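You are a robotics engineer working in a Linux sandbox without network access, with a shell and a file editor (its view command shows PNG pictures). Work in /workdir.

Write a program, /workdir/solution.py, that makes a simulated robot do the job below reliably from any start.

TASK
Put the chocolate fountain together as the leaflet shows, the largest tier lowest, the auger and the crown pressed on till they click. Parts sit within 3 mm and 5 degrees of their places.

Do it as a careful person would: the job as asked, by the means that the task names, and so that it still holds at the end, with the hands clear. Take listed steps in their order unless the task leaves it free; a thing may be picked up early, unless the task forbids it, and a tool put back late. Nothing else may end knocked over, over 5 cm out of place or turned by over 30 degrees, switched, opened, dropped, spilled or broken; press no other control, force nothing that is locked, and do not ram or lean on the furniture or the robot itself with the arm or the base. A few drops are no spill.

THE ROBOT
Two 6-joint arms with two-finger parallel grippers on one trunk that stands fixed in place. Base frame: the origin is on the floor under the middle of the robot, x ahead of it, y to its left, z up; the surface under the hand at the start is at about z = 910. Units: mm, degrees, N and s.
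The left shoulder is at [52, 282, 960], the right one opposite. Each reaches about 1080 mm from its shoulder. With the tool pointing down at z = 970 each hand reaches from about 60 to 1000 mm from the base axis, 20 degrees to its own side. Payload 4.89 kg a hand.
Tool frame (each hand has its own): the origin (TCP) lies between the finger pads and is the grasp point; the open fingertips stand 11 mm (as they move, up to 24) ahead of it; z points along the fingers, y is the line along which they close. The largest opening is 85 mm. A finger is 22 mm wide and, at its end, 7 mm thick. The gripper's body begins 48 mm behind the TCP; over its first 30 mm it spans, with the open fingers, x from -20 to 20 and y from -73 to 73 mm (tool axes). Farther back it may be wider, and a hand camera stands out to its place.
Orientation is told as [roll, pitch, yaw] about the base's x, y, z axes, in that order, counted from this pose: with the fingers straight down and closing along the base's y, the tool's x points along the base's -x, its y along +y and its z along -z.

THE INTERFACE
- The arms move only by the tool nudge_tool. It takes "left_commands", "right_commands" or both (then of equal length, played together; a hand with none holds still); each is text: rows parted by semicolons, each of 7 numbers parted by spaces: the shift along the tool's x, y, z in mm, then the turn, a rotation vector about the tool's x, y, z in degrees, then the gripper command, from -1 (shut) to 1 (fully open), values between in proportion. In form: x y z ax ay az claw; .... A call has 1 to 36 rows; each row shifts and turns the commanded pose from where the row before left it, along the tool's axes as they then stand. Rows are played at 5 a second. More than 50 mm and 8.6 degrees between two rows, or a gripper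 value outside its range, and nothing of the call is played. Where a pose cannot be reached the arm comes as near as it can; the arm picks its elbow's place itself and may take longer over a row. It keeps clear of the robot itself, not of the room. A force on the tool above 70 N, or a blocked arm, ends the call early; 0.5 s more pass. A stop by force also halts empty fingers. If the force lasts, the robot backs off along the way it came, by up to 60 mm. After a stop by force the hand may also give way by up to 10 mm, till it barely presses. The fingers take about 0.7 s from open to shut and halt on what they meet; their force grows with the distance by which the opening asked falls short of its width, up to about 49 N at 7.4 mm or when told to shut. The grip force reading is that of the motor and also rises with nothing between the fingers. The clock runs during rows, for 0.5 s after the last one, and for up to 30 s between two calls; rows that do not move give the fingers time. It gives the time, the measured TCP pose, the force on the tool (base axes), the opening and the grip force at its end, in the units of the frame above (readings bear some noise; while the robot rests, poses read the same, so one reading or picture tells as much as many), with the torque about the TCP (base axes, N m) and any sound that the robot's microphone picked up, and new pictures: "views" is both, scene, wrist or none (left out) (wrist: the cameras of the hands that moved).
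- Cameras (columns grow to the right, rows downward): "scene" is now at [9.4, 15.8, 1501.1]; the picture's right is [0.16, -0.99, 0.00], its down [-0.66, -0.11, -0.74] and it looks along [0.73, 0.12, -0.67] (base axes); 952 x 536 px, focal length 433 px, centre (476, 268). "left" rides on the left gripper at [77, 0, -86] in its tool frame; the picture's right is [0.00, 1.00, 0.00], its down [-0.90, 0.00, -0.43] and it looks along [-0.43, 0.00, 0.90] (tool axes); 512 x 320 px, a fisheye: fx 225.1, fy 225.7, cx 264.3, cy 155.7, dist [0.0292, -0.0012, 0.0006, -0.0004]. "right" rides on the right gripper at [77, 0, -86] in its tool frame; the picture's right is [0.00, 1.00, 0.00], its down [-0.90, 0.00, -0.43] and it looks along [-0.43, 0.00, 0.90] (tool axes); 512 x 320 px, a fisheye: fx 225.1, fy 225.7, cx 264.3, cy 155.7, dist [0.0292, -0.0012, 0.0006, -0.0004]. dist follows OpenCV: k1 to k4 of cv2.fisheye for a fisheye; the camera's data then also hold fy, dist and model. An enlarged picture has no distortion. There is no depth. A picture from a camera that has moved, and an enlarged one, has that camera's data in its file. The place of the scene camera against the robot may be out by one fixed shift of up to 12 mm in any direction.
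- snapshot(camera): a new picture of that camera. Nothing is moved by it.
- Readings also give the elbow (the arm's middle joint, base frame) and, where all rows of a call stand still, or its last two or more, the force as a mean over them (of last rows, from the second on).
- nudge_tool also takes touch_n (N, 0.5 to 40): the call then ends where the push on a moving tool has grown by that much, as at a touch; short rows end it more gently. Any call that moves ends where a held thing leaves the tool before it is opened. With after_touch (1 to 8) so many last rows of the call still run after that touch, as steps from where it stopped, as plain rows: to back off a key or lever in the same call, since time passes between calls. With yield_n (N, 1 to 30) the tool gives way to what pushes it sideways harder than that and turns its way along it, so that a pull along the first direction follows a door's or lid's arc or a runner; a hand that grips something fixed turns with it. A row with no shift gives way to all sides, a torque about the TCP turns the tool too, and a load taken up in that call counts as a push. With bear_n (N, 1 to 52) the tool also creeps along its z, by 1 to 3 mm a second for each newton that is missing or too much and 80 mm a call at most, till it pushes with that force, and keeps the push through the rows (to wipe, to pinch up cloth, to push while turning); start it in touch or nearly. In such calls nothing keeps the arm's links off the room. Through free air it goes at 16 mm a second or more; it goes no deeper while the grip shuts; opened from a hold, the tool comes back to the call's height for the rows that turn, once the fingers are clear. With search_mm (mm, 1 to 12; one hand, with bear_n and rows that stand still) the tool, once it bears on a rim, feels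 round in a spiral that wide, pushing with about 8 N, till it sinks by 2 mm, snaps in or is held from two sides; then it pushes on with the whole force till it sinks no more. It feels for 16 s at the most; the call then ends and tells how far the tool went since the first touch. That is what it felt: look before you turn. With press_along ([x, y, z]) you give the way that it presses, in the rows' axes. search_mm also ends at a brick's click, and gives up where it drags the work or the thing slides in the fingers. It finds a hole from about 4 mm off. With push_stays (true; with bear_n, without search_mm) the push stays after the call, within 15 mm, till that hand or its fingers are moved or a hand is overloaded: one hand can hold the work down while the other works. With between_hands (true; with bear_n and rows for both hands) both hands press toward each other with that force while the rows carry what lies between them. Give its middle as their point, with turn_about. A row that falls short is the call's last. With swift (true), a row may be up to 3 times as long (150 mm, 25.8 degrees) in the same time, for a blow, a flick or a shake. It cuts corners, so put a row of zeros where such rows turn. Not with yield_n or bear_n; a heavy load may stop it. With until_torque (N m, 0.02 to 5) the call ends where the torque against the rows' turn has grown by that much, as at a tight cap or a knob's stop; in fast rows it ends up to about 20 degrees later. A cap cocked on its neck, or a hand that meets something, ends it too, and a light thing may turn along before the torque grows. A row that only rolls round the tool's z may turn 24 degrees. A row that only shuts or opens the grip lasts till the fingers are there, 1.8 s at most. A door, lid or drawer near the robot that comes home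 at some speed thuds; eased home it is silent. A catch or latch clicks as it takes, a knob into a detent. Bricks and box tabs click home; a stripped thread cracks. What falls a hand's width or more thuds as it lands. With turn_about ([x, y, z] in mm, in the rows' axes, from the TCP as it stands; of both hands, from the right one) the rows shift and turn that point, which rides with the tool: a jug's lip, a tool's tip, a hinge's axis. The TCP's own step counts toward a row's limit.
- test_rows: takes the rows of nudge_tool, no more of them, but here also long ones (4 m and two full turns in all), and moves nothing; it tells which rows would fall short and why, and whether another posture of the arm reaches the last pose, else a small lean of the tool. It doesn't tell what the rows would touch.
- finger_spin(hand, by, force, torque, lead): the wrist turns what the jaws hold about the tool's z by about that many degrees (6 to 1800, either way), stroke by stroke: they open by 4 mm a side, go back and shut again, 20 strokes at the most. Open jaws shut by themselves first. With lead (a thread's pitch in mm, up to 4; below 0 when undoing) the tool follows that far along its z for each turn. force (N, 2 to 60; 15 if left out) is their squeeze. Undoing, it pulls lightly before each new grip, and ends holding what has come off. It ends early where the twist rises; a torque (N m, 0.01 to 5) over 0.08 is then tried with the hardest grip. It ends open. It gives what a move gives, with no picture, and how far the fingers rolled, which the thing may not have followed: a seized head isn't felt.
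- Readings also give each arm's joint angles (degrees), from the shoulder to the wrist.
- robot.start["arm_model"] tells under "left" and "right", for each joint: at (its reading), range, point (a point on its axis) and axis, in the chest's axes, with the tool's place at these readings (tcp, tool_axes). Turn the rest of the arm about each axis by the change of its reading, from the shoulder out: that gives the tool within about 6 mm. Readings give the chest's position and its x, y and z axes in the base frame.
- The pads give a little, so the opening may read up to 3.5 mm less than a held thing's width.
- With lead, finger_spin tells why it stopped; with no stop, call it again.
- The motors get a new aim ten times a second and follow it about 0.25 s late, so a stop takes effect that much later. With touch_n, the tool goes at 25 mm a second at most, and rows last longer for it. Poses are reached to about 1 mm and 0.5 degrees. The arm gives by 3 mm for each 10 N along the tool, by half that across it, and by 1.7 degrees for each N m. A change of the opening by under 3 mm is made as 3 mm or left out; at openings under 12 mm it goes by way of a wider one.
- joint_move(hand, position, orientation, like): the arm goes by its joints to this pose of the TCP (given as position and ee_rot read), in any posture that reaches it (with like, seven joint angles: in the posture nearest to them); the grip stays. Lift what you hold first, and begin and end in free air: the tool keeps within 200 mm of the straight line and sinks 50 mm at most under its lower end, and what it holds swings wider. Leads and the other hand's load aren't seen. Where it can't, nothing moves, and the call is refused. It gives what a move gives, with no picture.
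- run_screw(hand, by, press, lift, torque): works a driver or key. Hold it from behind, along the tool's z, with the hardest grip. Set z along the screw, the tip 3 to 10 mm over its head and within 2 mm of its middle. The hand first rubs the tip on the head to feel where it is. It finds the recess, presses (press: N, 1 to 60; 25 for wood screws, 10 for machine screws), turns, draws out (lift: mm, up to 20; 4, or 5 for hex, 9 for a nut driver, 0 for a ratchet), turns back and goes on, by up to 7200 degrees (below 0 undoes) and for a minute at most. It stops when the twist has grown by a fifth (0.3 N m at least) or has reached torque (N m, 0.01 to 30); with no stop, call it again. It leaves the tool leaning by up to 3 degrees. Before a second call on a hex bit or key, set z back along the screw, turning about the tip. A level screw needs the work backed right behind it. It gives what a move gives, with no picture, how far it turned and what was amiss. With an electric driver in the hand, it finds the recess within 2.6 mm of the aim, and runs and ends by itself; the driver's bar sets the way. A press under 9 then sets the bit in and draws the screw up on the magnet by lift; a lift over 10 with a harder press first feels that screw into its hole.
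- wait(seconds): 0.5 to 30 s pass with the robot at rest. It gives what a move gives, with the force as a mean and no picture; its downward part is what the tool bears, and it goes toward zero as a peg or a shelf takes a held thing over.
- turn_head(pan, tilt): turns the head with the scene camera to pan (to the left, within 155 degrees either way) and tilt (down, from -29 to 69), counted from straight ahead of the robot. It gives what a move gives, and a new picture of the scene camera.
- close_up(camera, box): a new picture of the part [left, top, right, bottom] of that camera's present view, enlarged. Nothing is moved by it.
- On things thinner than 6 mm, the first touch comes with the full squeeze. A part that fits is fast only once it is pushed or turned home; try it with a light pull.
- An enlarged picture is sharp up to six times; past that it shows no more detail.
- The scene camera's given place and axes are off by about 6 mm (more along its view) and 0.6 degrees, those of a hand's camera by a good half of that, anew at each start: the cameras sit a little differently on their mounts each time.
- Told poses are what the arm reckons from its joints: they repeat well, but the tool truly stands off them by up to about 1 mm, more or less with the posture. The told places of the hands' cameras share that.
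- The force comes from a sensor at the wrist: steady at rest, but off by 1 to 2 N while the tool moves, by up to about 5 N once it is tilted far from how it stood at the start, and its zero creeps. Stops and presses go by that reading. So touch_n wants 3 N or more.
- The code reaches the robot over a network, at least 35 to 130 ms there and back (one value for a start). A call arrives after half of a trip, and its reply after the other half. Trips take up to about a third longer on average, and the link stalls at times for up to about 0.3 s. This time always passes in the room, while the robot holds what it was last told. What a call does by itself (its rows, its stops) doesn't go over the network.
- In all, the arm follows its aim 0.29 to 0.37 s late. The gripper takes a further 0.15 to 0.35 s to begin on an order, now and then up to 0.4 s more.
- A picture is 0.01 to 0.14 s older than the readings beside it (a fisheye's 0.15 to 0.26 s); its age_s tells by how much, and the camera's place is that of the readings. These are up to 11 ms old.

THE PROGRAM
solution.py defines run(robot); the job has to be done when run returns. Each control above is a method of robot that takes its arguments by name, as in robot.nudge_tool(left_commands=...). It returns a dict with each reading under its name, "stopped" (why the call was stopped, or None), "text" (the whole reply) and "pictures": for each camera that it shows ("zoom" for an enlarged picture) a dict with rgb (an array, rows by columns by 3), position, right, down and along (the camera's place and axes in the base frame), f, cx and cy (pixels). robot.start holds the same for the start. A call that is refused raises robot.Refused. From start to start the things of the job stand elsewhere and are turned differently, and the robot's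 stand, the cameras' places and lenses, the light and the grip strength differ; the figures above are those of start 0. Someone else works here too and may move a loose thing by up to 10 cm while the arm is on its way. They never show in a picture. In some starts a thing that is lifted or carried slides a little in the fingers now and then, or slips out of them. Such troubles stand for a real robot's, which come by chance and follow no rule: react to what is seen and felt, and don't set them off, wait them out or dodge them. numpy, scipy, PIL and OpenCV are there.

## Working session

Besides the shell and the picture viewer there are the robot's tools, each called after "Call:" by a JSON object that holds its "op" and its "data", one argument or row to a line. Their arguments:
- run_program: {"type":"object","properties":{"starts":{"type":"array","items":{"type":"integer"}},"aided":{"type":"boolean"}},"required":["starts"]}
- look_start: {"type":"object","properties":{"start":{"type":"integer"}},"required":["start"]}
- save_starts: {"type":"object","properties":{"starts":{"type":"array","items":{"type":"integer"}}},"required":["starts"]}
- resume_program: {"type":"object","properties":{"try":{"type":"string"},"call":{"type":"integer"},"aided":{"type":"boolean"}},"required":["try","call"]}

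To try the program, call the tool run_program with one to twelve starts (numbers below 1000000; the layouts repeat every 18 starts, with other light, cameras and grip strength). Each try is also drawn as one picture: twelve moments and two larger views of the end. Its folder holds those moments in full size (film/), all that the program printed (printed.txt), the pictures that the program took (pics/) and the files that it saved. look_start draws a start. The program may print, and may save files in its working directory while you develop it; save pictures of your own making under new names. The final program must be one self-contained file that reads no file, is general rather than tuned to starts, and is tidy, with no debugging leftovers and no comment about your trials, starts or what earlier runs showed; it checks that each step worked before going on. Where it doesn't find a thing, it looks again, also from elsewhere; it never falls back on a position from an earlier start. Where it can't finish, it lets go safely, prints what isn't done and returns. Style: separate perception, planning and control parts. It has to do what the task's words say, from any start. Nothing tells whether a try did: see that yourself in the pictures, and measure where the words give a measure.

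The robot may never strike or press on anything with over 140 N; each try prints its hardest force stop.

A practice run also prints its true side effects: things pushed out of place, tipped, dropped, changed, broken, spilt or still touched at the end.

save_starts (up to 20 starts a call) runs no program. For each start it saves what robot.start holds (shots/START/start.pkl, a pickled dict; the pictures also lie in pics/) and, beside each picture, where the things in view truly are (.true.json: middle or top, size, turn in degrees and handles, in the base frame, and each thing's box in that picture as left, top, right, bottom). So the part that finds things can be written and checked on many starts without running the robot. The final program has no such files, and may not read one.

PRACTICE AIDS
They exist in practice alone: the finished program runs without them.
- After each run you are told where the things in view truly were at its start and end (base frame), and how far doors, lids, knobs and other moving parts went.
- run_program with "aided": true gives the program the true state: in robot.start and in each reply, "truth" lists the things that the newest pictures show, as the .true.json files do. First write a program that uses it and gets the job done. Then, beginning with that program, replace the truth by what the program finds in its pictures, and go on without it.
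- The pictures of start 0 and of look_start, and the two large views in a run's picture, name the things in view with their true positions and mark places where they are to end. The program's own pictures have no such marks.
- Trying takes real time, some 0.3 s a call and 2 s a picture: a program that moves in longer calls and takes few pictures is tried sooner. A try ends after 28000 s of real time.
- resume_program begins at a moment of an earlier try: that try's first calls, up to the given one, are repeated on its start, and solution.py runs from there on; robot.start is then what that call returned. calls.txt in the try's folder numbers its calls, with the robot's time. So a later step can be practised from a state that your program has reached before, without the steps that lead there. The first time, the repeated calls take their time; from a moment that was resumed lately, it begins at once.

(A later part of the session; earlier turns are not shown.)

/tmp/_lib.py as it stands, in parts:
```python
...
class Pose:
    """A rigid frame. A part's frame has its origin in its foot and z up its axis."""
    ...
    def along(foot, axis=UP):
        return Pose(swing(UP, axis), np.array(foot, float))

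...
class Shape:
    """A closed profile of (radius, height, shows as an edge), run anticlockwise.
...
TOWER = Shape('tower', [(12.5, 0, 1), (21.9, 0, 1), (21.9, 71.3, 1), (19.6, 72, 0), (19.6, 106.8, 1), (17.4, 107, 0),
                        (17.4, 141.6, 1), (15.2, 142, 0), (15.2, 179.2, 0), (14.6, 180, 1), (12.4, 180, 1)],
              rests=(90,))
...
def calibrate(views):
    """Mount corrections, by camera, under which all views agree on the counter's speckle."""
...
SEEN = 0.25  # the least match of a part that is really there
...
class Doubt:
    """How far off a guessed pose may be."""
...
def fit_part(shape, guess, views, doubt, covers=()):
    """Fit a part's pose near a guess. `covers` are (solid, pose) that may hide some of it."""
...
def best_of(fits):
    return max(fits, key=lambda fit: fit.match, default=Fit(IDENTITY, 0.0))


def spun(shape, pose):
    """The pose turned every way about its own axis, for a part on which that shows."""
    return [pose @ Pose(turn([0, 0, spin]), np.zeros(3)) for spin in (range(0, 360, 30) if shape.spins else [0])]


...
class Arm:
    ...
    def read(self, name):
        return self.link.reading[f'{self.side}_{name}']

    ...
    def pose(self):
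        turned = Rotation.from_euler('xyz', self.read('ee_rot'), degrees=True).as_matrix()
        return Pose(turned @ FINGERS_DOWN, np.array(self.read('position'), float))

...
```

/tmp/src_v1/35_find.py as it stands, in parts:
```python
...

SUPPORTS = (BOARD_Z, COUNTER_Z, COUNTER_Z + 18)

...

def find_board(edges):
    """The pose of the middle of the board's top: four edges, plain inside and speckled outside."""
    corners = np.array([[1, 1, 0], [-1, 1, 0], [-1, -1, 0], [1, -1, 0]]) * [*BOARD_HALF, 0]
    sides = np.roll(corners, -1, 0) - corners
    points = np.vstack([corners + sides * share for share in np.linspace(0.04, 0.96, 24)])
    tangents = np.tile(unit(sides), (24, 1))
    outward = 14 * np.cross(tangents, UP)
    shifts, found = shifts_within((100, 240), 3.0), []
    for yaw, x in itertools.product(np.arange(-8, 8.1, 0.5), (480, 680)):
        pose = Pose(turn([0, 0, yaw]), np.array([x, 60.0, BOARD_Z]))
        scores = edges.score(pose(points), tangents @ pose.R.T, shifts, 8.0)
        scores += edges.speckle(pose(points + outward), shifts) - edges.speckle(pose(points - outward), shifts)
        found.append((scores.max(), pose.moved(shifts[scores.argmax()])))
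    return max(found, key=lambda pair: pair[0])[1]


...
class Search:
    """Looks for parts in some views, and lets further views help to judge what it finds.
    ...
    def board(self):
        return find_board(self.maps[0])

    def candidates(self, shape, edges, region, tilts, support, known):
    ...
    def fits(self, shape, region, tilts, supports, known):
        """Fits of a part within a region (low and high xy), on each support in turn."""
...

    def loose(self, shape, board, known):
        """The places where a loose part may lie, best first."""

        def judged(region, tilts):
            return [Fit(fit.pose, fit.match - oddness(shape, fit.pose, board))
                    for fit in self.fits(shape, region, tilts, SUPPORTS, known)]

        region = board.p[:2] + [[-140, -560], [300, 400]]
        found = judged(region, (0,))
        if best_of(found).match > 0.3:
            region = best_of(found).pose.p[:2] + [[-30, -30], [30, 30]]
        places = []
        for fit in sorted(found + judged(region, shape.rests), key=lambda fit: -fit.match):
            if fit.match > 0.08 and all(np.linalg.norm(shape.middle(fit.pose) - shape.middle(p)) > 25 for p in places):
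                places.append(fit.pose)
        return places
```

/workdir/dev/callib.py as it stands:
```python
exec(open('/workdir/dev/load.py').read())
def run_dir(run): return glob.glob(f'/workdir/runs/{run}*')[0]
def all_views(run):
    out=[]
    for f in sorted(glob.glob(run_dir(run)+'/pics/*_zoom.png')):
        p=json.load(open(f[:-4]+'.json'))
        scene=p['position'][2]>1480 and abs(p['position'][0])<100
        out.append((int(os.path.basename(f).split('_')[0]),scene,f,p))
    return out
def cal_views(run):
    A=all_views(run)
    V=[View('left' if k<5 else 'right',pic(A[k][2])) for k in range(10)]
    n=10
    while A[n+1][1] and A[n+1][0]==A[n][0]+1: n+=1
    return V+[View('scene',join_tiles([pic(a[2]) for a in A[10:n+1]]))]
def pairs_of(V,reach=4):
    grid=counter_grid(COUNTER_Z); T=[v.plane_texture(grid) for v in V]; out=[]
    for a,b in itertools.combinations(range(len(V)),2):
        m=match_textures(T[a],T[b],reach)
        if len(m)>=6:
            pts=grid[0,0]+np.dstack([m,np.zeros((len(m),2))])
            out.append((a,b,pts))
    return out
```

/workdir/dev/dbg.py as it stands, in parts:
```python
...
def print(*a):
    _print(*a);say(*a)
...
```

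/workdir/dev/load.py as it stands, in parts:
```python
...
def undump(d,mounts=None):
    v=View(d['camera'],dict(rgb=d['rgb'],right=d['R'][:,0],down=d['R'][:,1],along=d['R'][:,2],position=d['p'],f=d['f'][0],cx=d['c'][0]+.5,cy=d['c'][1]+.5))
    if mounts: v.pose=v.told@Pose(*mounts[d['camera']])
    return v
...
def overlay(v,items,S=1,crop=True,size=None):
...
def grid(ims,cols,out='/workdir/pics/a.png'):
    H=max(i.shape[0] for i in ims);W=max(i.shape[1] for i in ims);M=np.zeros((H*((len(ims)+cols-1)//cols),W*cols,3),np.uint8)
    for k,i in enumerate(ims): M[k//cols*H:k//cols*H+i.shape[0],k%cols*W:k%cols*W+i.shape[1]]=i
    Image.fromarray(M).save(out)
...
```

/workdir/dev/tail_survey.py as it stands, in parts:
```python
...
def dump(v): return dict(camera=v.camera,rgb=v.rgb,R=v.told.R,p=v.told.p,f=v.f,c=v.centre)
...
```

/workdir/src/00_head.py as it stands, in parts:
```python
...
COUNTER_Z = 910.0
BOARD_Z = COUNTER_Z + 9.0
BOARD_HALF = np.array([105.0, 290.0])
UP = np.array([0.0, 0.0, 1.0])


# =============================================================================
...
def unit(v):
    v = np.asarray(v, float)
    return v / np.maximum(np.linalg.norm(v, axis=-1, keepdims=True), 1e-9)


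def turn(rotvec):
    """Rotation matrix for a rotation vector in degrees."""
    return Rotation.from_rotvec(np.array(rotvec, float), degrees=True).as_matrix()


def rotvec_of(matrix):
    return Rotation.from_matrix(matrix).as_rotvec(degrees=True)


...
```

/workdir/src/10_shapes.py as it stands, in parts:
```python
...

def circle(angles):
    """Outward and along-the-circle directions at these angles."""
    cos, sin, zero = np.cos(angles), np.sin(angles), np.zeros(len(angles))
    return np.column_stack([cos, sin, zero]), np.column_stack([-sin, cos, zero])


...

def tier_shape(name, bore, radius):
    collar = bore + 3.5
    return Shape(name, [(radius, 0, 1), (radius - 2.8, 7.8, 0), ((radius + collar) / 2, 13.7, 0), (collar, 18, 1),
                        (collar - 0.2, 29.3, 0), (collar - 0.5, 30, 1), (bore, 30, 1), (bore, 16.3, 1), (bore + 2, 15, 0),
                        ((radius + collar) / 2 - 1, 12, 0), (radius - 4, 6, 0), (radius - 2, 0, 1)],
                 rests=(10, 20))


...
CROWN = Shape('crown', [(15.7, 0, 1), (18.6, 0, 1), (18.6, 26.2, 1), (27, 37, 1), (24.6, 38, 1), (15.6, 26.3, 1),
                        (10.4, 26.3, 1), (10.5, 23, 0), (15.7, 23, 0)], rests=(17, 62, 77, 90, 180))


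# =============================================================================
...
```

View /workdir/pics/a.png

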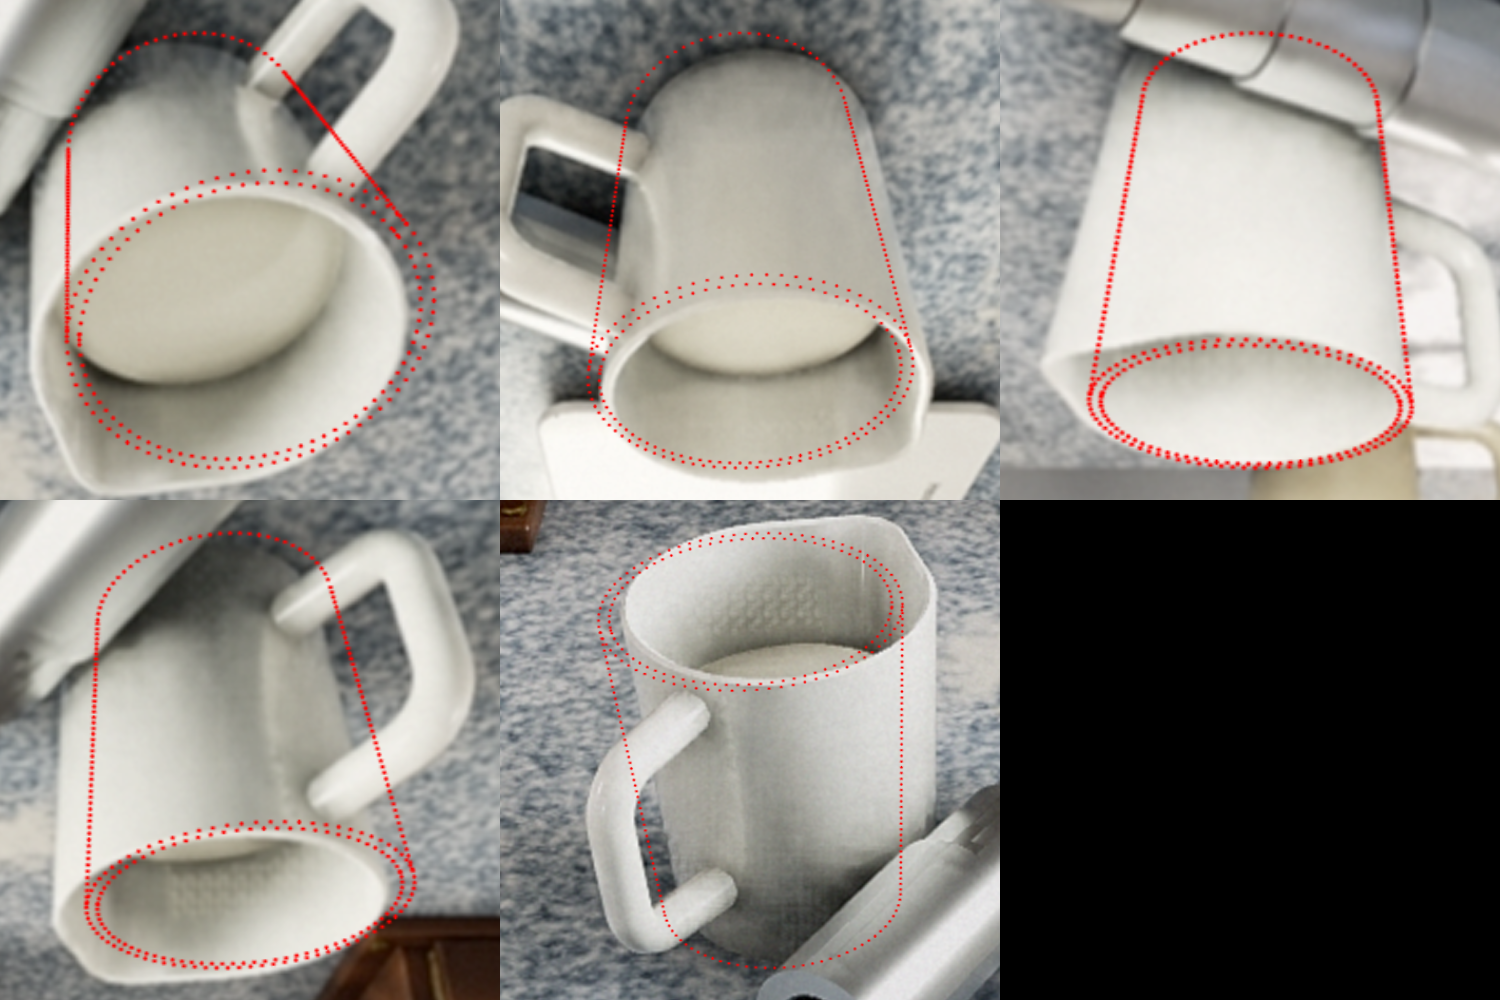

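```bash
cd /workdir; cat > dev/jug1.py <<'E'
exec(open('/workdir/dev/callib.py').read())
V=[undump(d) for d in pickle.load(open(glob.glob(f'/workdir/runs/023*/views.pkl')[0],'rb'))]
C=cal_views('022_start223');calibrate(C)
cov=[(TOWER,Pose.along([731,115,931.5],[0.88,-0.47,0]))]
res=[]
for rf in (34,36,38,40,42):
  for rr in (42,43,44,45):
    J=Shape('jug',[(0,0,0),(rf,0,1),(rr,100,1),(rr-2.5,100,1),(rf-2,5,0),(0,5,0)],white=True)
    f=fit_part(J,Pose.along([830,131,910]),[V[0],V[1],V[3],V[4]],Doubt(3,0.1,0.1),cov);res.append((f.match,rf,rr,f.pose.p))
for r in sorted(res,key=lambda r:-r[0])[:5]: print(r)
_,rf,rr,p=max(res,key=lambda r:r[0])
J=Shape('jug',[(0,0,0),(rf,0,1),(rr,100,1),(rr-2.5,100,1),(rf-2,5,0),(0,5,0)],white=True)
ims=[overlay(v,[(J,Pose.along(p))],S=2,size=500) for v in V]
res=[]
for rf in (27,29,31,33,35):
  for rr in (34,35,36):
    K=Shape('cup',[(0,0,0),(rf,0,1),(rr,75,1),(rr-2.5,75,1),(rf-2,5,0),(0,5,0)],white=True)
    f=best_of(fit_part(K,Pose.along([x,340,910]),C,Doubt(3,0.1,0.1)) for x in (790,795,800));res.append((f.match,rf,rr,f.pose.p))
for r in sorted(res,key=lambda r:-r[0])[:5]: print(r)
_,rf,rr,p=max(res,key=lambda r:r[0])
K=Shape('cup',[(0,0,0),(rf,0,1),(rr,75,1),(rr-2.5,75,1),(rf-2,5,0),(0,5,0)],white=True)
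ims+=[overlay(v,[(K,Pose.along(p))],S=2,size=500) for v in (C[0],C[1],C[3],C[-1])]
grid(ims,3)
E
python3 dev/jug1.py
```

```text
(0.35491447664419107, 38, 45, array([831.63, 130.15, 910.03]))
(0.3252663861719569, 40, 45, array([831.82, 130.11, 910.05]))
(0.2776875243674873, 40, 44, array([833.43, 130.03, 910.06]))
(0.2705105975268209, 38, 44, array([833.29, 129.29, 910.04]))
(0.2690267674242496, 36, 45, array([831.82, 129.97, 910.03]))
(0.3910868853465605, 31, 36, array([802.2 , 339.76, 910.11]))
(0.3712078462161772, 31, 35, array([801.76, 339.52, 910.13]))
(0.3332968845452893, 33, 35, array([803.94, 340.64, 910.03]))
(0.3169739398963902, 33, 36, array([802.74, 340.71, 910.06]))
(0.31315898240768775, 33, 34, array([803.2 , 340.8 , 910.05]))
```

View /workdir/pics/a.png

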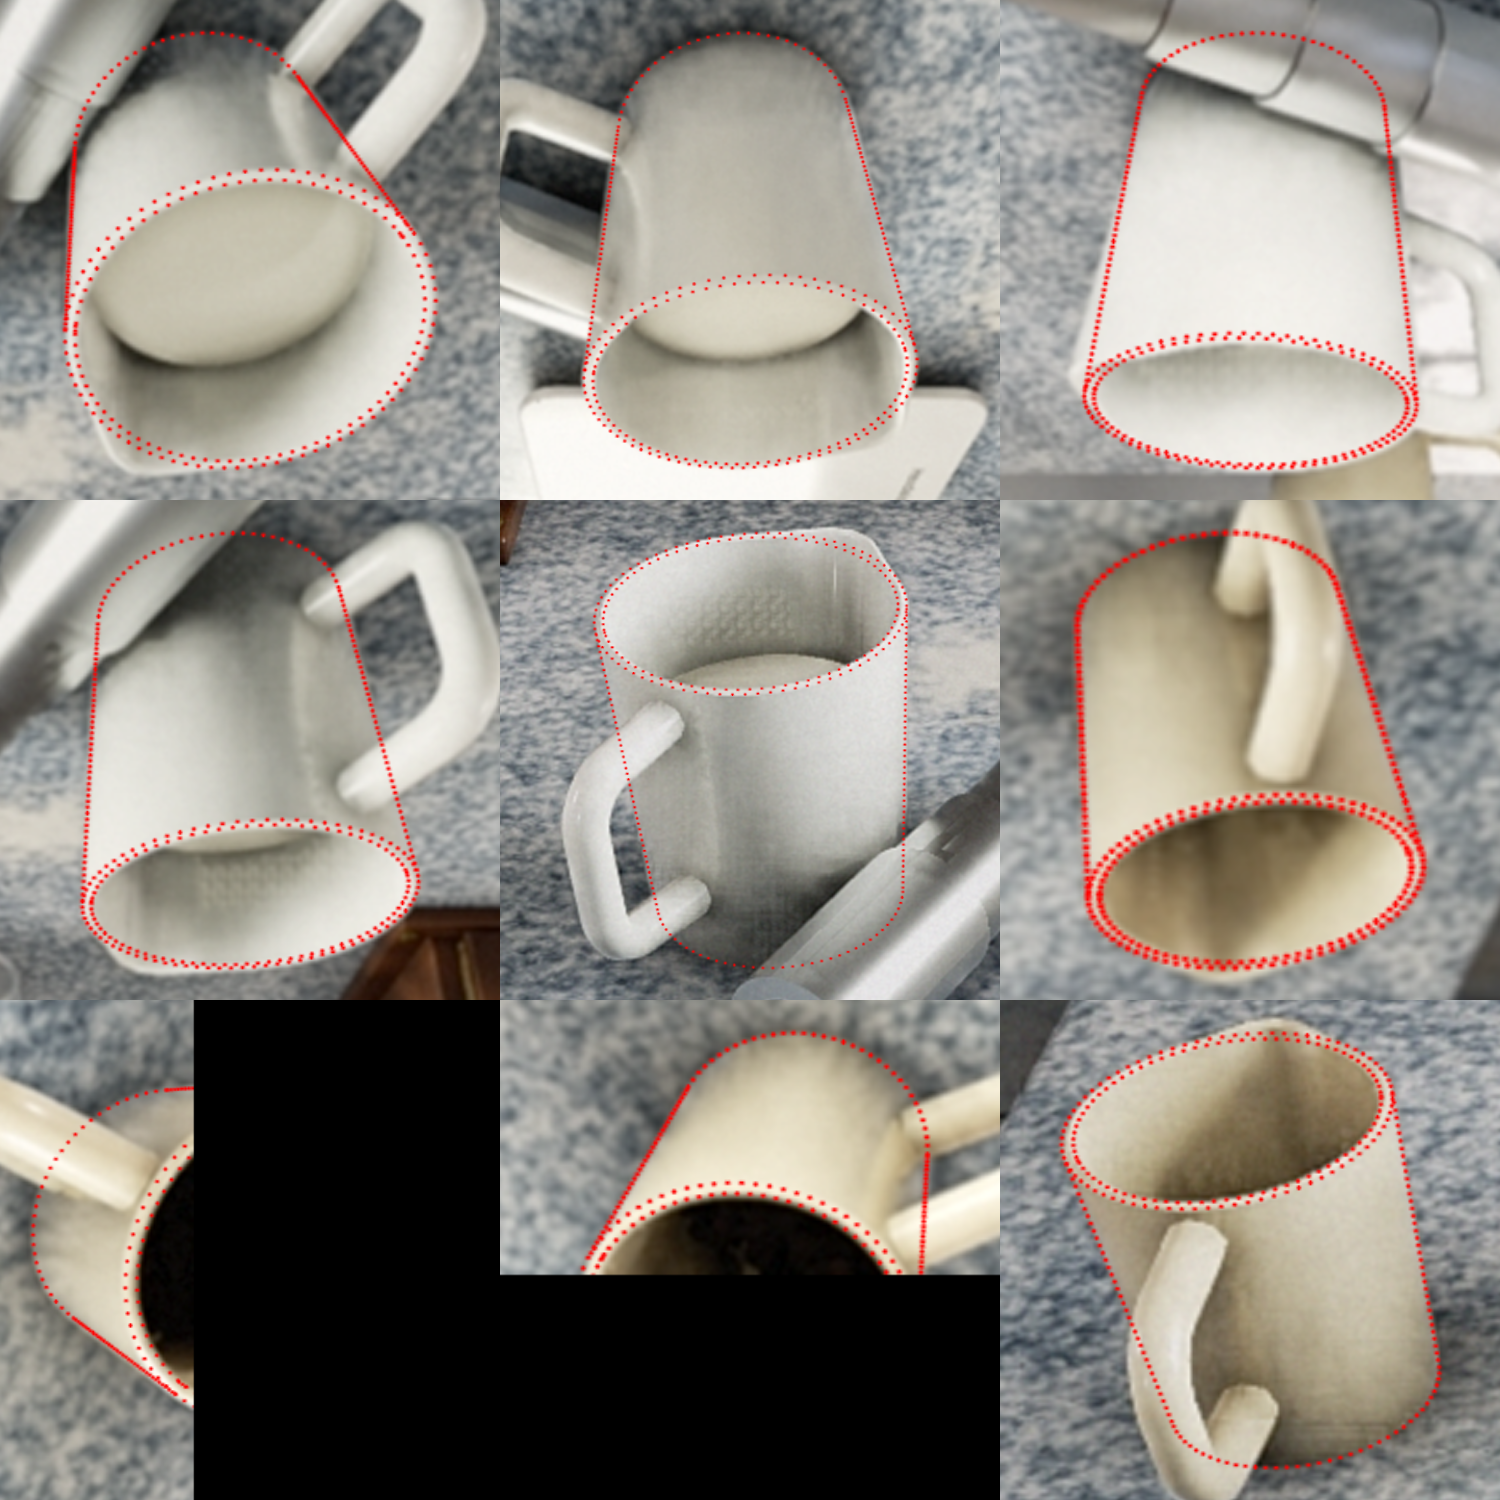

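Call:
{"op": "save_starts", "data": {
  "starts": [1015,1033,1051,1069,1087,1105,1123,1141,1159,1177,1195,1213,1009,1027,1011,1029,1016,1034,1021,1039]
}}

```text
shots/1015: start.pkl, pics/000_scene.true.json, pics/000_right.true.json, pics/000_left.true.json
shots/1033: start.pkl, pics/000_scene.true.json, pics/000_right.true.json, pics/000_left.true.json
shots/1051: start.pkl, pics/000_scene.true.json, pics/000_right.true.json, pics/000_left.true.json
shots/1069: start.pkl, pics/000_scene.true.json, pics/000_right.true.json, pics/000_left.true.json
shots/1087: start.pkl, pics/000_scene.true.json, pics/000_right.true.json, pics/000_left.true.json
shots/1105: start.pkl, pics/000_scene.true.json, pics/000_right.true.json, pics/000_left.true.json
shots/1123: start.pkl, pics/000_scene.true.json, pics/000_right.true.json, pics/000_left.true.json
shots/1141: start.pkl, pics/000_scene.true.json, pics/000_right.true.json, pics/000_left.true.json
shots/1159: start.pkl, pics/000_scene.true.json, pics/000_right.true.json, pics/000_left.true.json
shots/1177: start.pkl, pics/000_scene.true.json, pics/000_right.true.json, pics/000_left.true.json
shots/1195: start.pkl, pics/000_scene.true.json, pics/000_right.true.json, pics/000_left.true.json
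shots/1213: start.pkl, pics/000_scene.true.json, pics/000_right.true.json, pics/000_left.true.json
shots/1009: start.pkl, pics/000_scene.true.json, pics/000_right.true.json, pics/000_left.true.json
shots/1027: start.pkl, pics/000_scene.true.json, pics/000_right.true.json, pics/000_left.true.json
shots/1011: start.pkl, pics/000_scene.true.json, pics/000_right.true.json, pics/000_left.true.json
shots/1029: start.pkl, pics/000_scene.true.json, pics/000_right.true.json, pics/000_left.true.json
shots/1016: start.pkl, pics/000_scene.true.json, pics/000_right.true.json, pics/000_left.true.json
shots/1034: start.pkl, pics/000_scene.true.json, pics/000_right.true.json, pics/000_left.true.json
shots/1021: start.pkl, pics/000_scene.true.json, pics/000_right.true.json, pics/000_left.true.json
shots/1039: start.pkl, pics/000_scene.true.json, pics/000_right.true.json, pics/000_left.true.json
```

```bash
cd /workdir; python3 - <<'E'
import glob,json,os
rows=[]
for d in glob.glob('shots/*'):
    s=int(os.path.basename(d))
    if s%18 not in (1,3,7,8,13): continue
    T=json.load(open(glob.glob(d+'/**/*scene*.true.json',recursive=True)[0])); T=T if isinstance(T,list) else T['things']
    T={t['name']:t for t in T}
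    t=T['fountain tower'];j=T.get('cream jug')
    rows.append((s%18,s,t['centre'],t['yaw'],t['tilt'],j and j['centre']))
for r in sorted(rows,key=lambda r:r[:2]): print(r)
E
```

```text
(1, 1, [758.0, -37.0, 949.0], -93.0, 90, None)
(1, 109, [758.0, -37.0, 949.0], -93.0, 90, [760.0, 142.0, 960.0])
(1, 1009, [758.0, -37.0, 949.0], -93.0, 90, [760.0, 142.0, 960.0])
(1, 1027, [758.0, -37.0, 949.0], -93.0, 90, [760.0, 142.0, 960.0])
(3, 3, [742.0, 29.0, 949.0], 87.0, 90, None)
(3, 1011, [742.0, 29.0, 949.0], 87.0, 90, [760.0, 242.0, 960.0])
(3, 1029, [741.0, 29.0, 949.0], 88.0, 90, None)
(7, 7, [807.0, 74.0, 932.0], 58.0, 90, [810.0, 142.0, 960.0])
(7, 115, [798.0, 60.0, 932.0], -93.0, 90, None)
(7, 1015, [807.0, 73.0, 931.0], 62.0, 90, None)
(7, 1033, [807.0, 73.0, 931.0], 62.0, 90, None)
(7, 1051, [799.0, 75.0, 932.0], 85.0, 90, None)
(7, 1069, [807.0, 73.0, 931.0], 62.0, 90, [810.0, 142.0, 960.0])
(7, 1087, [807.0, 73.0, 931.0], 62.0, 90, [810.0, 142.0, 960.0])
(7, 1105, [798.0, 65.0, 932.0], 81.0, 90, None)
(7, 1123, [806.0, 73.0, 932.0], 55.0, 90, [810.0, 142.0, 960.0])
(7, 1141, [798.0, 49.0, 932.0], -99.0, 90, [810.0, 142.0, 960.0])
(7, 1159, [807.0, 73.0, 931.0], 62.0, 90, [810.0, 142.0, 960.0])
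(7, 1177, [797.0, 54.0, 932.0], -94.0, 90, None)
(7, 1195, [792.0, 68.0, 932.0], 69.0, 90, None)
(7, 1213, [807.0, 73.0, 931.0], 62.0, 90, [810.0, 142.0, 960.0])
(8, 8, [796.0, -116.0, 949.0], 93.0, 90, [810.0, 92.0, 960.0])
(8, 1016, [796.0, -115.0, 949.0], 93.0, 90, [810.0, 92.0, 960.0])
(8, 1034, [796.0, -116.0, 949.0], 93.0, 90, None)
(13, 13, [859.0, -25.0, 950.0], 88.0, 89, [860.0, 142.0, 960.0])
(13, 1021, [859.0, -25.0, 950.0], 88.0, 89, None)
(13, 1039, [859.0, -25.0, 950.0], 88.0, 89, None)
```

```bash
cd /workdir; cp -r src /tmp/src_v2; python3 - <<'E'
def sub(p,a,b):
    s=open(p).read();assert s.count(a)==1,(p,a,s.count(a));open(p,'w').write(s.replace(a,b))
sub('src/00_head.py','''BOARD_HALF = np.array([105.0, 290.0])
''','''BOARD_HALF = np.array([105.0, 290.0])
SCALE_Z = COUNTER_Z + 18.0
SCALE_HALF = np.array([110.0, 85.0])
''')
sub('src/10_shapes.py','''def circle(angles):
''','''class Vessel(Shape):
    """A jug or a cup: a tapered tube with a handle toward its x and a spout opposite."""

    spins = True
    handle_radius = 7.0

    def __init__(self, name, foot, rim, height, handle_reach):
        super().__init__(name, [(0, 0, 0), (foot, 0, 1), (rim, height, 1), (rim - 2.5, height, 1), (foot - 2.5, 5, 0),
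                                (0, 5, 0)], white=True)
        bends = np.array([[foot + 8, 0, 0.27], [handle_reach - 4, 0, 0.3], [handle_reach, 0, 0.4], [handle_reach, 0, 0.72],
                          [handle_reach - 8, 0, 0.83], [rim + 6, 0, 0.87]]) * [1, 1, height]
        self.handle = np.vstack([np.linspace(a, b, int(np.linalg.norm(b - a) / 2), False) for a, b in zip(bends, bends[1:])])
        around = self.handle_radius * np.vstack([np.eye(3), -np.eye(3)])
        spout = [[-rim - 7, y, height] for y in (-8, 0, 8)]
        self.skin = np.vstack([self.skin, (self.handle[::2, None] + around).reshape(-1, 3), spout])

    def edges(self, eye, spacing):
        tangents = unit(np.gradient(self.handle, axis=0))
        aside = unit(np.cross(tangents, eye - self.handle))
        sides = [(self.handle + sign * self.handle_radius * aside, tangents, sign * aside) for sign in (-1, 1)]
        return [np.vstack(column) for column in zip(super().edges(eye, spacing), *sides)]


def circle(angles):
''')
sub('src/10_shapes.py','''rests=(17, 62, 77, 90, 180))
''','''rests=(17, 62, 77, 90, 180))
VESSELS = Vessel('jug', 38.5, 45.0, 100.0, 84.0), Vessel('cup', 31.0, 36.0, 75.0, 74.0)
''')
sub('src/35_find.py','SUPPORTS = (BOARD_Z, COUNTER_Z, COUNTER_Z + 18)','SUPPORTS = (BOARD_Z, COUNTER_Z, SCALE_Z)')
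sub('src/35_find.py','''def find_board(edges):
    """The pose of the middle of the board's top: four edges, plain inside and speckled outside."""
    corners = np.array([[1, 1, 0], [-1, 1, 0], [-1, -1, 0], [1, -1, 0]]) * [*BOARD_HALF, 0]
''','''def find_slab(edges, half, middles):
    """The pose of a flat thing's top near one of some middles: four edges, plain inside and speckled outside."""
    corners = np.array([[1, 1, 0], [-1, 1, 0], [-1, -1, 0], [1, -1, 0]]) * [*half, 0]
''')
sub('src/35_find.py','''    for yaw, x in itertools.product(np.arange(-8, 8.1, 0.5), (480, 680)):
        pose = Pose(turn([0, 0, yaw]), np.array([x, 60.0, BOARD_Z]))
''','''    for yaw, middle in itertools.product(np.arange(-8, 8.1, 0.5), middles):
        pose = Pose(turn([0, 0, yaw]), np.array(middle, float))
''')
sub('src/35_find.py','''        return find_board(self.maps[0])
''','''        return find_slab(self.maps[0], BOARD_HALF, [(480, 60, BOARD_Z), (680, 60, BOARD_Z)])

    def scale(self, board):
        return find_slab(self.maps[0], SCALE_HALF, [(board.p[0] + 290, board.p[1] - 100, SCALE_Z)])
''')
sub('src/35_find.py','''    def loose(self, shape, board, known):
''','''    def vessel(self, shape, board):
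        """The best fit of a jug or a cup behind the board, whichever way its handle points."""
        body = best_of(self.fits(shape, board.p[:2] + [[120, -450], [400, 450]], (0,), (COUNTER_Z,), {})).pose
        return best_of(fit_part(shape, pose, self.views, Doubt(1.5, 0.5, 0.3)) for pose in spun(shape, body))

    def loose(self, shape, board, known):
''')
E
cat > dev/ves1.py <<'E'
exec(open('/workdir/dev/callib.py').read())
from multiprocessing import Pool
def one(run):
    C=cal_views(run);calibrate(C);S=Search([C[-1]],C[:-1]);b=S.board();t=time.time()
    sc=S.scale(b);out=f'{run} board {b.p[:2]} scale {sc.p[:2]} {rotvec_of(sc.R)[2]:.1f} t{time.time()-t:.1f}';items=[]
    for v in VESSELS:
        t=time.time();f=S.vessel(v,b);out+=f' | {v.name} {f.pose.p[:2]-sc.p[:2]} {rotvec_of(f.pose.R)[2]:.0f} m{f.match:.2f} t{time.time()-t:.1f}';items.append((v,f.pose))
    return out,overlay(C[-1],items,S=2,size=500)
runs=[os.path.basename(d) for d in sorted(glob.glob('/workdir/runs/02[12]_*'))]
with Pool(4) as p: R=p.map(one,runs)
for o,_ in R: print(o)
grid([r[1] for r in R[:6]],3)
E
nproc; OMP_NUM_THREADS=1 OPENBLAS_NUM_THREADS=1 python3 dev/ves1.py
```

```text
2
021_start201 board [521. 120.] scale [798.  20.] -0.5 t1.4 | jug [-18.88 209.9 ] 150 m0.42 t8.0 | cup [-48.51 420.78] 180 m0.45 t5.1
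021_start202 board [580. 141.] scale [845.  20.] 0.5 t1.2 | jug [-15.68 210.67] 3 m0.43 t8.0 | cup [-45.63 421.59] 180 m0.47 t5.3
021_start206 board [575. -36.] scale [ 846. -130.] 0.0 t1.7 | jug [-15.97 210.43] 150 m0.40 t6.5 | cup [-46.64 421.02] -180 m0.44 t9.5
021_start211 board [625.  60.] scale [893. -79.] 0.5 t1.8 | jug [-13.66 209.58] 150 m0.46 t5.6 | cup [-43.6  420.41] -180 m0.44 t7.1
021_start213 board [518.  45.] scale [795. -79.] 0.0 t1.0 | jug [-16.3  209.93] 150 m0.35 t7.9 | cup [62.36 52.72] -59 m0.11 t8.1
021_start215 board [673. 141.] scale [944.  17.] -1.0 t1.7 | jug [-13.4  211.19] 150 m0.39 t4.1 | cup [-41.11 421.2 ] 180 m0.39 t5.3
022_start216 board [583. 186.] scale [848.  68.] -0.5 t1.6 | jug [-17.65 210.86] -4 m0.44 t7.8 | cup [-46.91 421.29] 180 m0.46 t4.3
022_start217 board [533.  36.] scale [798. -82.] 0.0 t1.7 | jug [-17.81 211.65] 150 m0.41 t8.4 | cup [ 137.15 -287.46] -32 m0.27 t5.4
022_start218 board [685. 159.] scale [944.  71.] 0.0 t1.5 | jug [-14.28 209.79] 150 m0.41 t5.5 | cup [-44.82 420.57] 180 m0.30 t4.6
022_start220 board [583. 144.] scale [848.  20.] 0.0 t1.3 | jug [-17.29 210.39] 149 m0.42 t7.0 | cup [-46.28 421.34] 179 m0.42 t4.3
022_start221 board [542.  60.] scale [798. -79.] 0.5 t0.6 | jug [-17.27 209.78] -7 m0.44 t6.5 | cup [-46.66 420.33] -180 m0.41 t8.0
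022_start222 board [482. -15.] scale [ 744. -130.] 1.0 t1.2 | jug [-14.39 209.92] 150 m0.35 t7.2 | cup [-43.82 420.86] -180 m0.33 t7.2
022_start223 board [569.  45.] scale [846. -79.] -0.5 t0.5 | jug [-15.41 209.34] 150 m0.42 t5.3 | cup [-44.77 418.42] -180 m0.44 t7.4
022_start225 board [542.  87.] scale [795. -31.] -0.5 t1.4 | jug [-15.32 210.33] -25 m0.45 t7.0 | cup [-45.01 420.08] 180 m0.44 t5.9
022_start227 board [583.  36.] scale [845. -79.] 0.5 t1.0 | jug [-15.53 209.61] 150 m0.46 t4.2 | cup [-45.5  420.07] -180 m0.42 t7.4
022_start228 board [583. -15.] scale [ 848. -130.] -0.5 t1.2 | jug [-19.12 211.42] 6 m0.29 t6.5 | cup [ 138.2  -288.71] -29 m0.29 t4.0
022_start230 board [524. 129.] scale [798. -31.] 0.0 t0.5 | jug [-17.11 210.84] -2 m0.43 t3.1 | cup [-46.19 420.83] 180 m0.44 t3.3
022_start232 board [533.  51.] scale [801. -79.] 0.5 t0.5 | jug [-20.88 208.69] 150 m0.46 t3.3 | cup [-50.82 419.04] -180 m0.43 t3.5
```

View /workdir/pics/a.png

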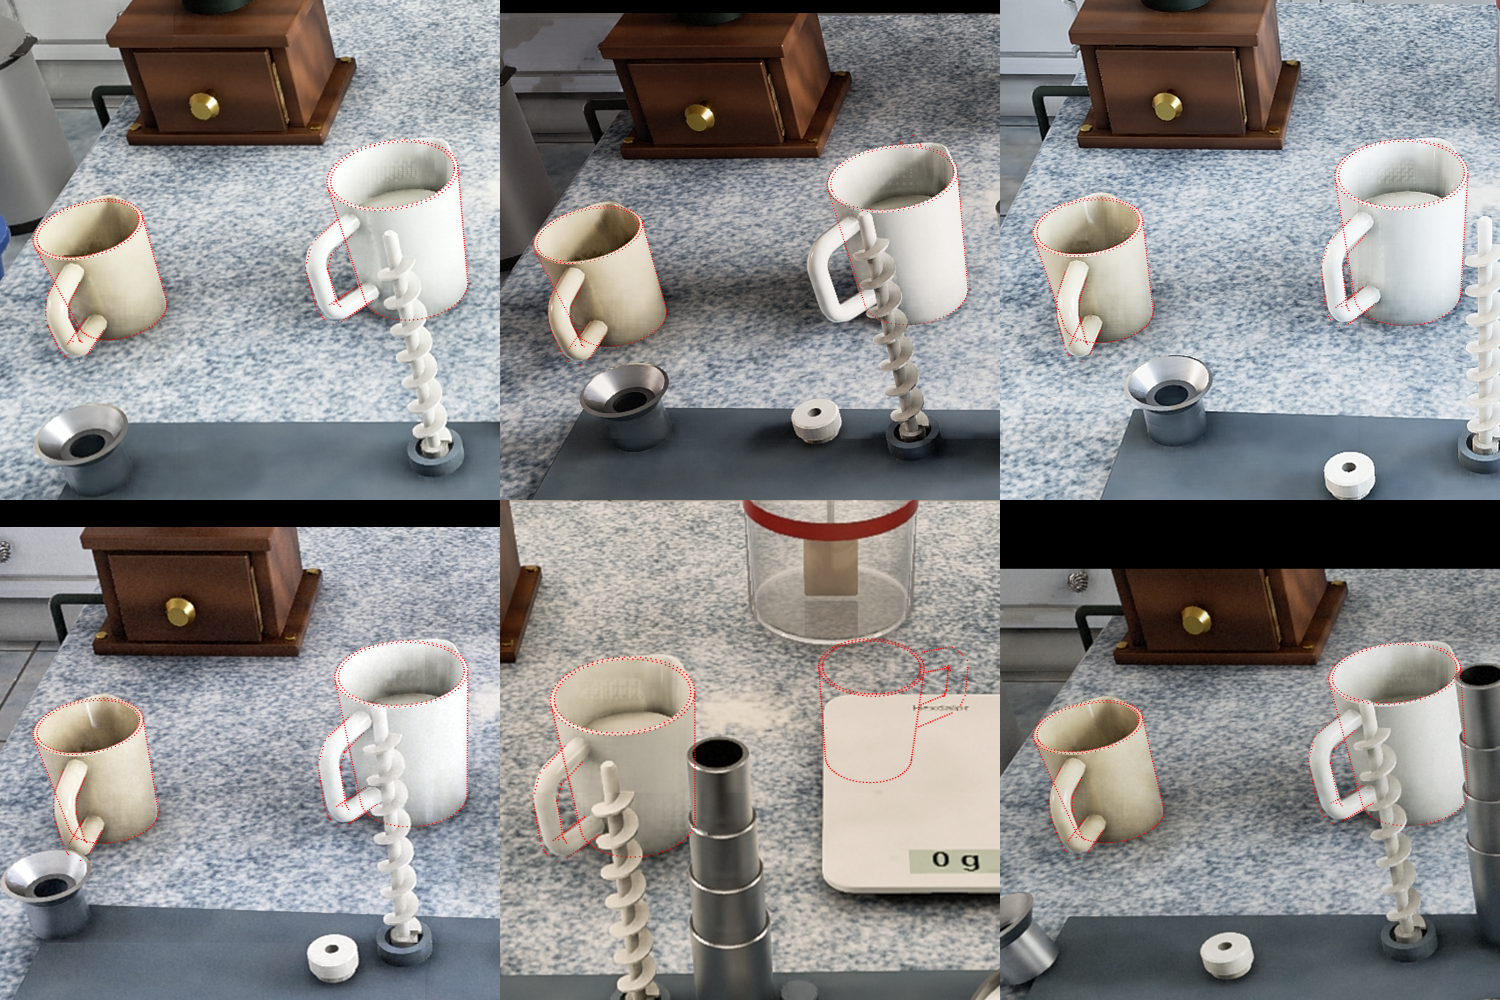

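```bash
cd /workdir; python3 - <<'E'
import re
def sub(p,a,b):
    s=open(p).read();assert s.count(a)==1,(p,a,s.count(a));open(p,'w').write(s.replace(a,b))
s=open('src/10_shapes.py').read()
a=s.index('class Vessel(Shape)');b=s.index('def circle(angles)')
s=s[:a]+'''class Handle(Shape):
    """The handle of a jug or a cup, toward x in its frame. The skin takes in the spout opposite."""

    spins = True
    thickness = 14.0

    def __init__(self, vessel, reach):
        super().__init__('handle', np.column_stack([vessel.corners, vessel.crisp]))
        rim, height = self.radius, self.height
        bends = np.array([[rim + 2, 0, 0.27], [reach - 4, 0, 0.3], [reach, 0, 0.4], [reach, 0, 0.72],
                          [reach - 8, 0, 0.83], [rim + 6, 0, 0.87]]) * [1, 1, height]
        self.line = np.vstack([np.linspace(a, b, int(np.linalg.norm(b - a) / 2), False) for a, b in zip(bends, bends[1:])])
        tube = self.line[::2, None] + self.thickness / 2 * np.vstack([np.eye(3), -np.eye(3)])
        self.skin = np.vstack([*tube, [[-rim - 7, y, height] for y in (-8, 0, 8)]])

    def edges(self, eye, spacing):
        tangents = unit(np.gradient(self.line, axis=0))
        aside = unit(np.cross(tangents, eye - self.line))
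        normals = np.vstack([aside, -aside])
        return np.tile(self.line, (2, 1)) + self.thickness / 2 * normals, np.tile(tangents, (2, 1)), normals


'''+s[b:]
s=s.replace('''def tier_shape(''','''def vessel_shape(name, foot, rim, height):
    return Shape(name, [(0, 0, 0), (foot, 0, 1), (rim, height, 1), (rim - 2.5, height, 1), (foot - 2.5, 5, 0), (0, 5, 0)])


def tier_shape(''')
s=s.replace('''VESSELS = Vessel('jug', 38.5, 45.0, 100.0, 84.0), Vessel('cup', 31.0, 36.0, 75.0, 74.0)
''','''JUG = vessel_shape('jug', 38.5, 45.0, 100.0)
CUP = vessel_shape('cup', 31.0, 36.0, 75.0)
HANDLES = {JUG: Handle(JUG, 84.0), CUP: Handle(CUP, 74.0)}
''')
open('src/10_shapes.py','w').write(s)
s=open('src/35_find.py').read()
a=s.index('    def vessel(self');b=s.index('    def loose(self')
s=s[:a]+'''    def vessels(self, board):
        """The poses of the jug and the cup that stand behind the board, and of their handles."""
        found = {}
        for vessel, handle in HANDLES.items():
            body = best_of(self.fits(vessel, board.p[:2] + [[130, -450], [370, 450]], (0,), (COUNTER_Z,), {}))
            say('vessel', vessel.name, body.pose.p, body.match)  #dev
            if body.match > SEEN - 0.08:
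                turns = [fit_part(handle, pose, self.views, Doubt(0.5, 0.5, 0.1)) for pose in spun(handle, body.pose)]
                say('handle', np.array([t.match for t in turns]))  #dev
                found.update({vessel: body.pose, handle: best_of(turns).pose})
        return found

'''+s[b:]
open('src/35_find.py','w').write(s)
E
cat > dev/ves1.py <<'E'
exec(open('/workdir/dev/callib.py').read())
from multiprocessing import Pool
def cached(run):
    f=f'/tmp/cal_{run}.pkl';C=cal_views(run)
    if not os.path.exists(f):
        m=calibrate(C);b=Search([C[-1]]).board();pickle.dump(([(v.pose.R,v.pose.p) for v in C],(b.R,b.p)),open(f,'wb'))
    P,b=pickle.load(open(f,'rb'))
    for v,p in zip(C,P): v.pose=Pose(*p)
    return C,Pose(*b)
def one(run):
    global say
    C,b=cached(run);S=Search([C[-1]],C[:-1]);t=time.time();log=[]
    say=lambda *a:log.append(a)
    sc=S.scale(b);out=f'{run} scale {sc.p[:2]} {rotvec_of(sc.R)[2]:.1f}'
    F=S.vessels(b)
    for a in log:
        if a[0]=='vessel': out+=f' | {a[1]} {(a[2][:2]).round()} m{a[3]:.2f}'
        else: out+=f' {np.sort(a[1])[::-1][:3]}'
    out+=' '+str([round(rotvec_of(p.R)[2]) for k,p in F.items() if k.name=='handle'])+f' t{time.time()-t:.1f}'
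    return out,overlay(C[-1],list(F.items()),S=2,size=500)
if __name__=='__main__':
    runs=[os.path.basename(d) for d in sorted(glob.glob('/workdir/runs/02[12]_*'))]
    with Pool(2) as p: R=p.map(one,runs)
    for o,_ in R: print(o)
    grid([r[1] for r in R[:6]],3)
E
OMP_NUM_THREADS=1 OPENBLAS_NUM_THREADS=1 python3 dev/ves1.py
```

```text
021_start201 scale [798.  20.] -0.5 | jug [779. 230.] m0.39 [0.44 0.13 0.12] | cup [749. 441.] m0.37 [0.51 0.2  0.14] [150, 179] t2.8
021_start202 scale [845.  20.] 0.5 | jug [829. 231.] m0.42 [0.41 0.15 0.12] | cup [799. 442.] m0.41 [0.46 0.17 0.14] [150, 180] t2.5
021_start206 scale [ 846. -130.] 0.0 | jug [830.  80.] m0.37 [0.44 0.37 0.12] | cup [799. 291.] m0.39 [0.5  0.14 0.14] [150, -180] t2.8
021_start211 scale [893. -79.] 0.5 | jug [879. 131.] m0.40 [0.49 0.14 0.12] | cup [850. 341.] m0.37 [0.49 0.13 0.13] [150, -180] t2.5
021_start213 scale [795. -79.] 0.0 | jug [779. 131.] m0.30 [0.41 0.11 0.1 ] | cup [749. 341.] m0.21 [0.43 0.13 0.12] [150, -179] t3.0
021_start215 scale [944.  17.] -1.0 | jug [930. 228.] m0.36 [0.42 0.14 0.13] | cup [902. 438.] m0.34 [0.41 0.2  0.15] [150, 180] t1.8
022_start216 scale [848.  68.] -0.5 | jug [830. 279.] m0.42 [0.45 0.12 0.11] | cup [801. 490.] m0.38 [0.44 0.17 0.15] [149, 180] t1.8
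022_start217 scale [798. -82.] 0.0 | jug [780. 130.] m0.34 [0.45 0.12 0.12] | cup [751. 340.] m0.28 [0.44 0.15 0.13] [150, -180] t2.8
022_start218 scale [944.  71.] 0.0 | jug [930. 281.] m0.31 [0.39 0.12 0.12] | cup [899. 492.] m0.24 [0.43 0.14 0.12] [150, 180] t2.2
022_start220 scale [848.  20.] 0.0 | jug [831. 230.] m0.39 [0.42 0.12 0.11] | cup [802. 441.] m0.37 [0.43 0.2  0.15] [150, 179] t2.2
022_start221 scale [798. -79.] 0.5 | jug [781. 131.] m0.42 [0.47 0.13 0.12] | cup [751. 341.] m0.35 [0.48 0.15 0.15] [150, -180] t2.9
022_start222 scale [ 744. -130.] 1.0 | jug [730.  80.] m0.31 [0.42 0.12 0.11] | cup [700. 291.] m0.26 [0.43 0.12 0.11] [150, -180] t3.0
022_start223 scale [846. -79.] -0.5 | jug [831. 130.] m0.34 [0.47 0.15 0.12] | cup [801. 339.] m0.37 [0.49 0.13 0.13] [150, -180] t2.6
022_start225 scale [795. -31.] -0.5 | jug [780. 179.] m0.38 [0.32 0.18 0.15] | cup [750. 389.] m0.39 [0.45 0.15 0.14] [150, -180] t3.3
022_start227 scale [845. -79.] 0.5 | jug [829. 131.] m0.39 [0.45 0.19 0.17] | cup [800. 341.] m0.36 [0.47 0.17 0.14] [150, -179] t2.7
022_start228 scale [ 848. -130.] -0.5 | jug [829.  81.] m0.27 [0.46 0.19 0.12] | cup [798. 291.] m0.25 [0.5  0.16 0.12] [150, -179] t2.7
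022_start230 scale [798. -31.] 0.0 | jug [781. 180.] m0.42 [0.39 0.14 0.14] | cup [752. 390.] m0.41 [0.45 0.22 0.15] [150, 180] t2.8
022_start232 scale [801. -79.] 0.5 | jug [780. 130.] m0.42 [0.47 0.13 0.13] | cup [750. 340.] m0.33 [0.48 0.15 0.13] [150, -180] t2.9
```

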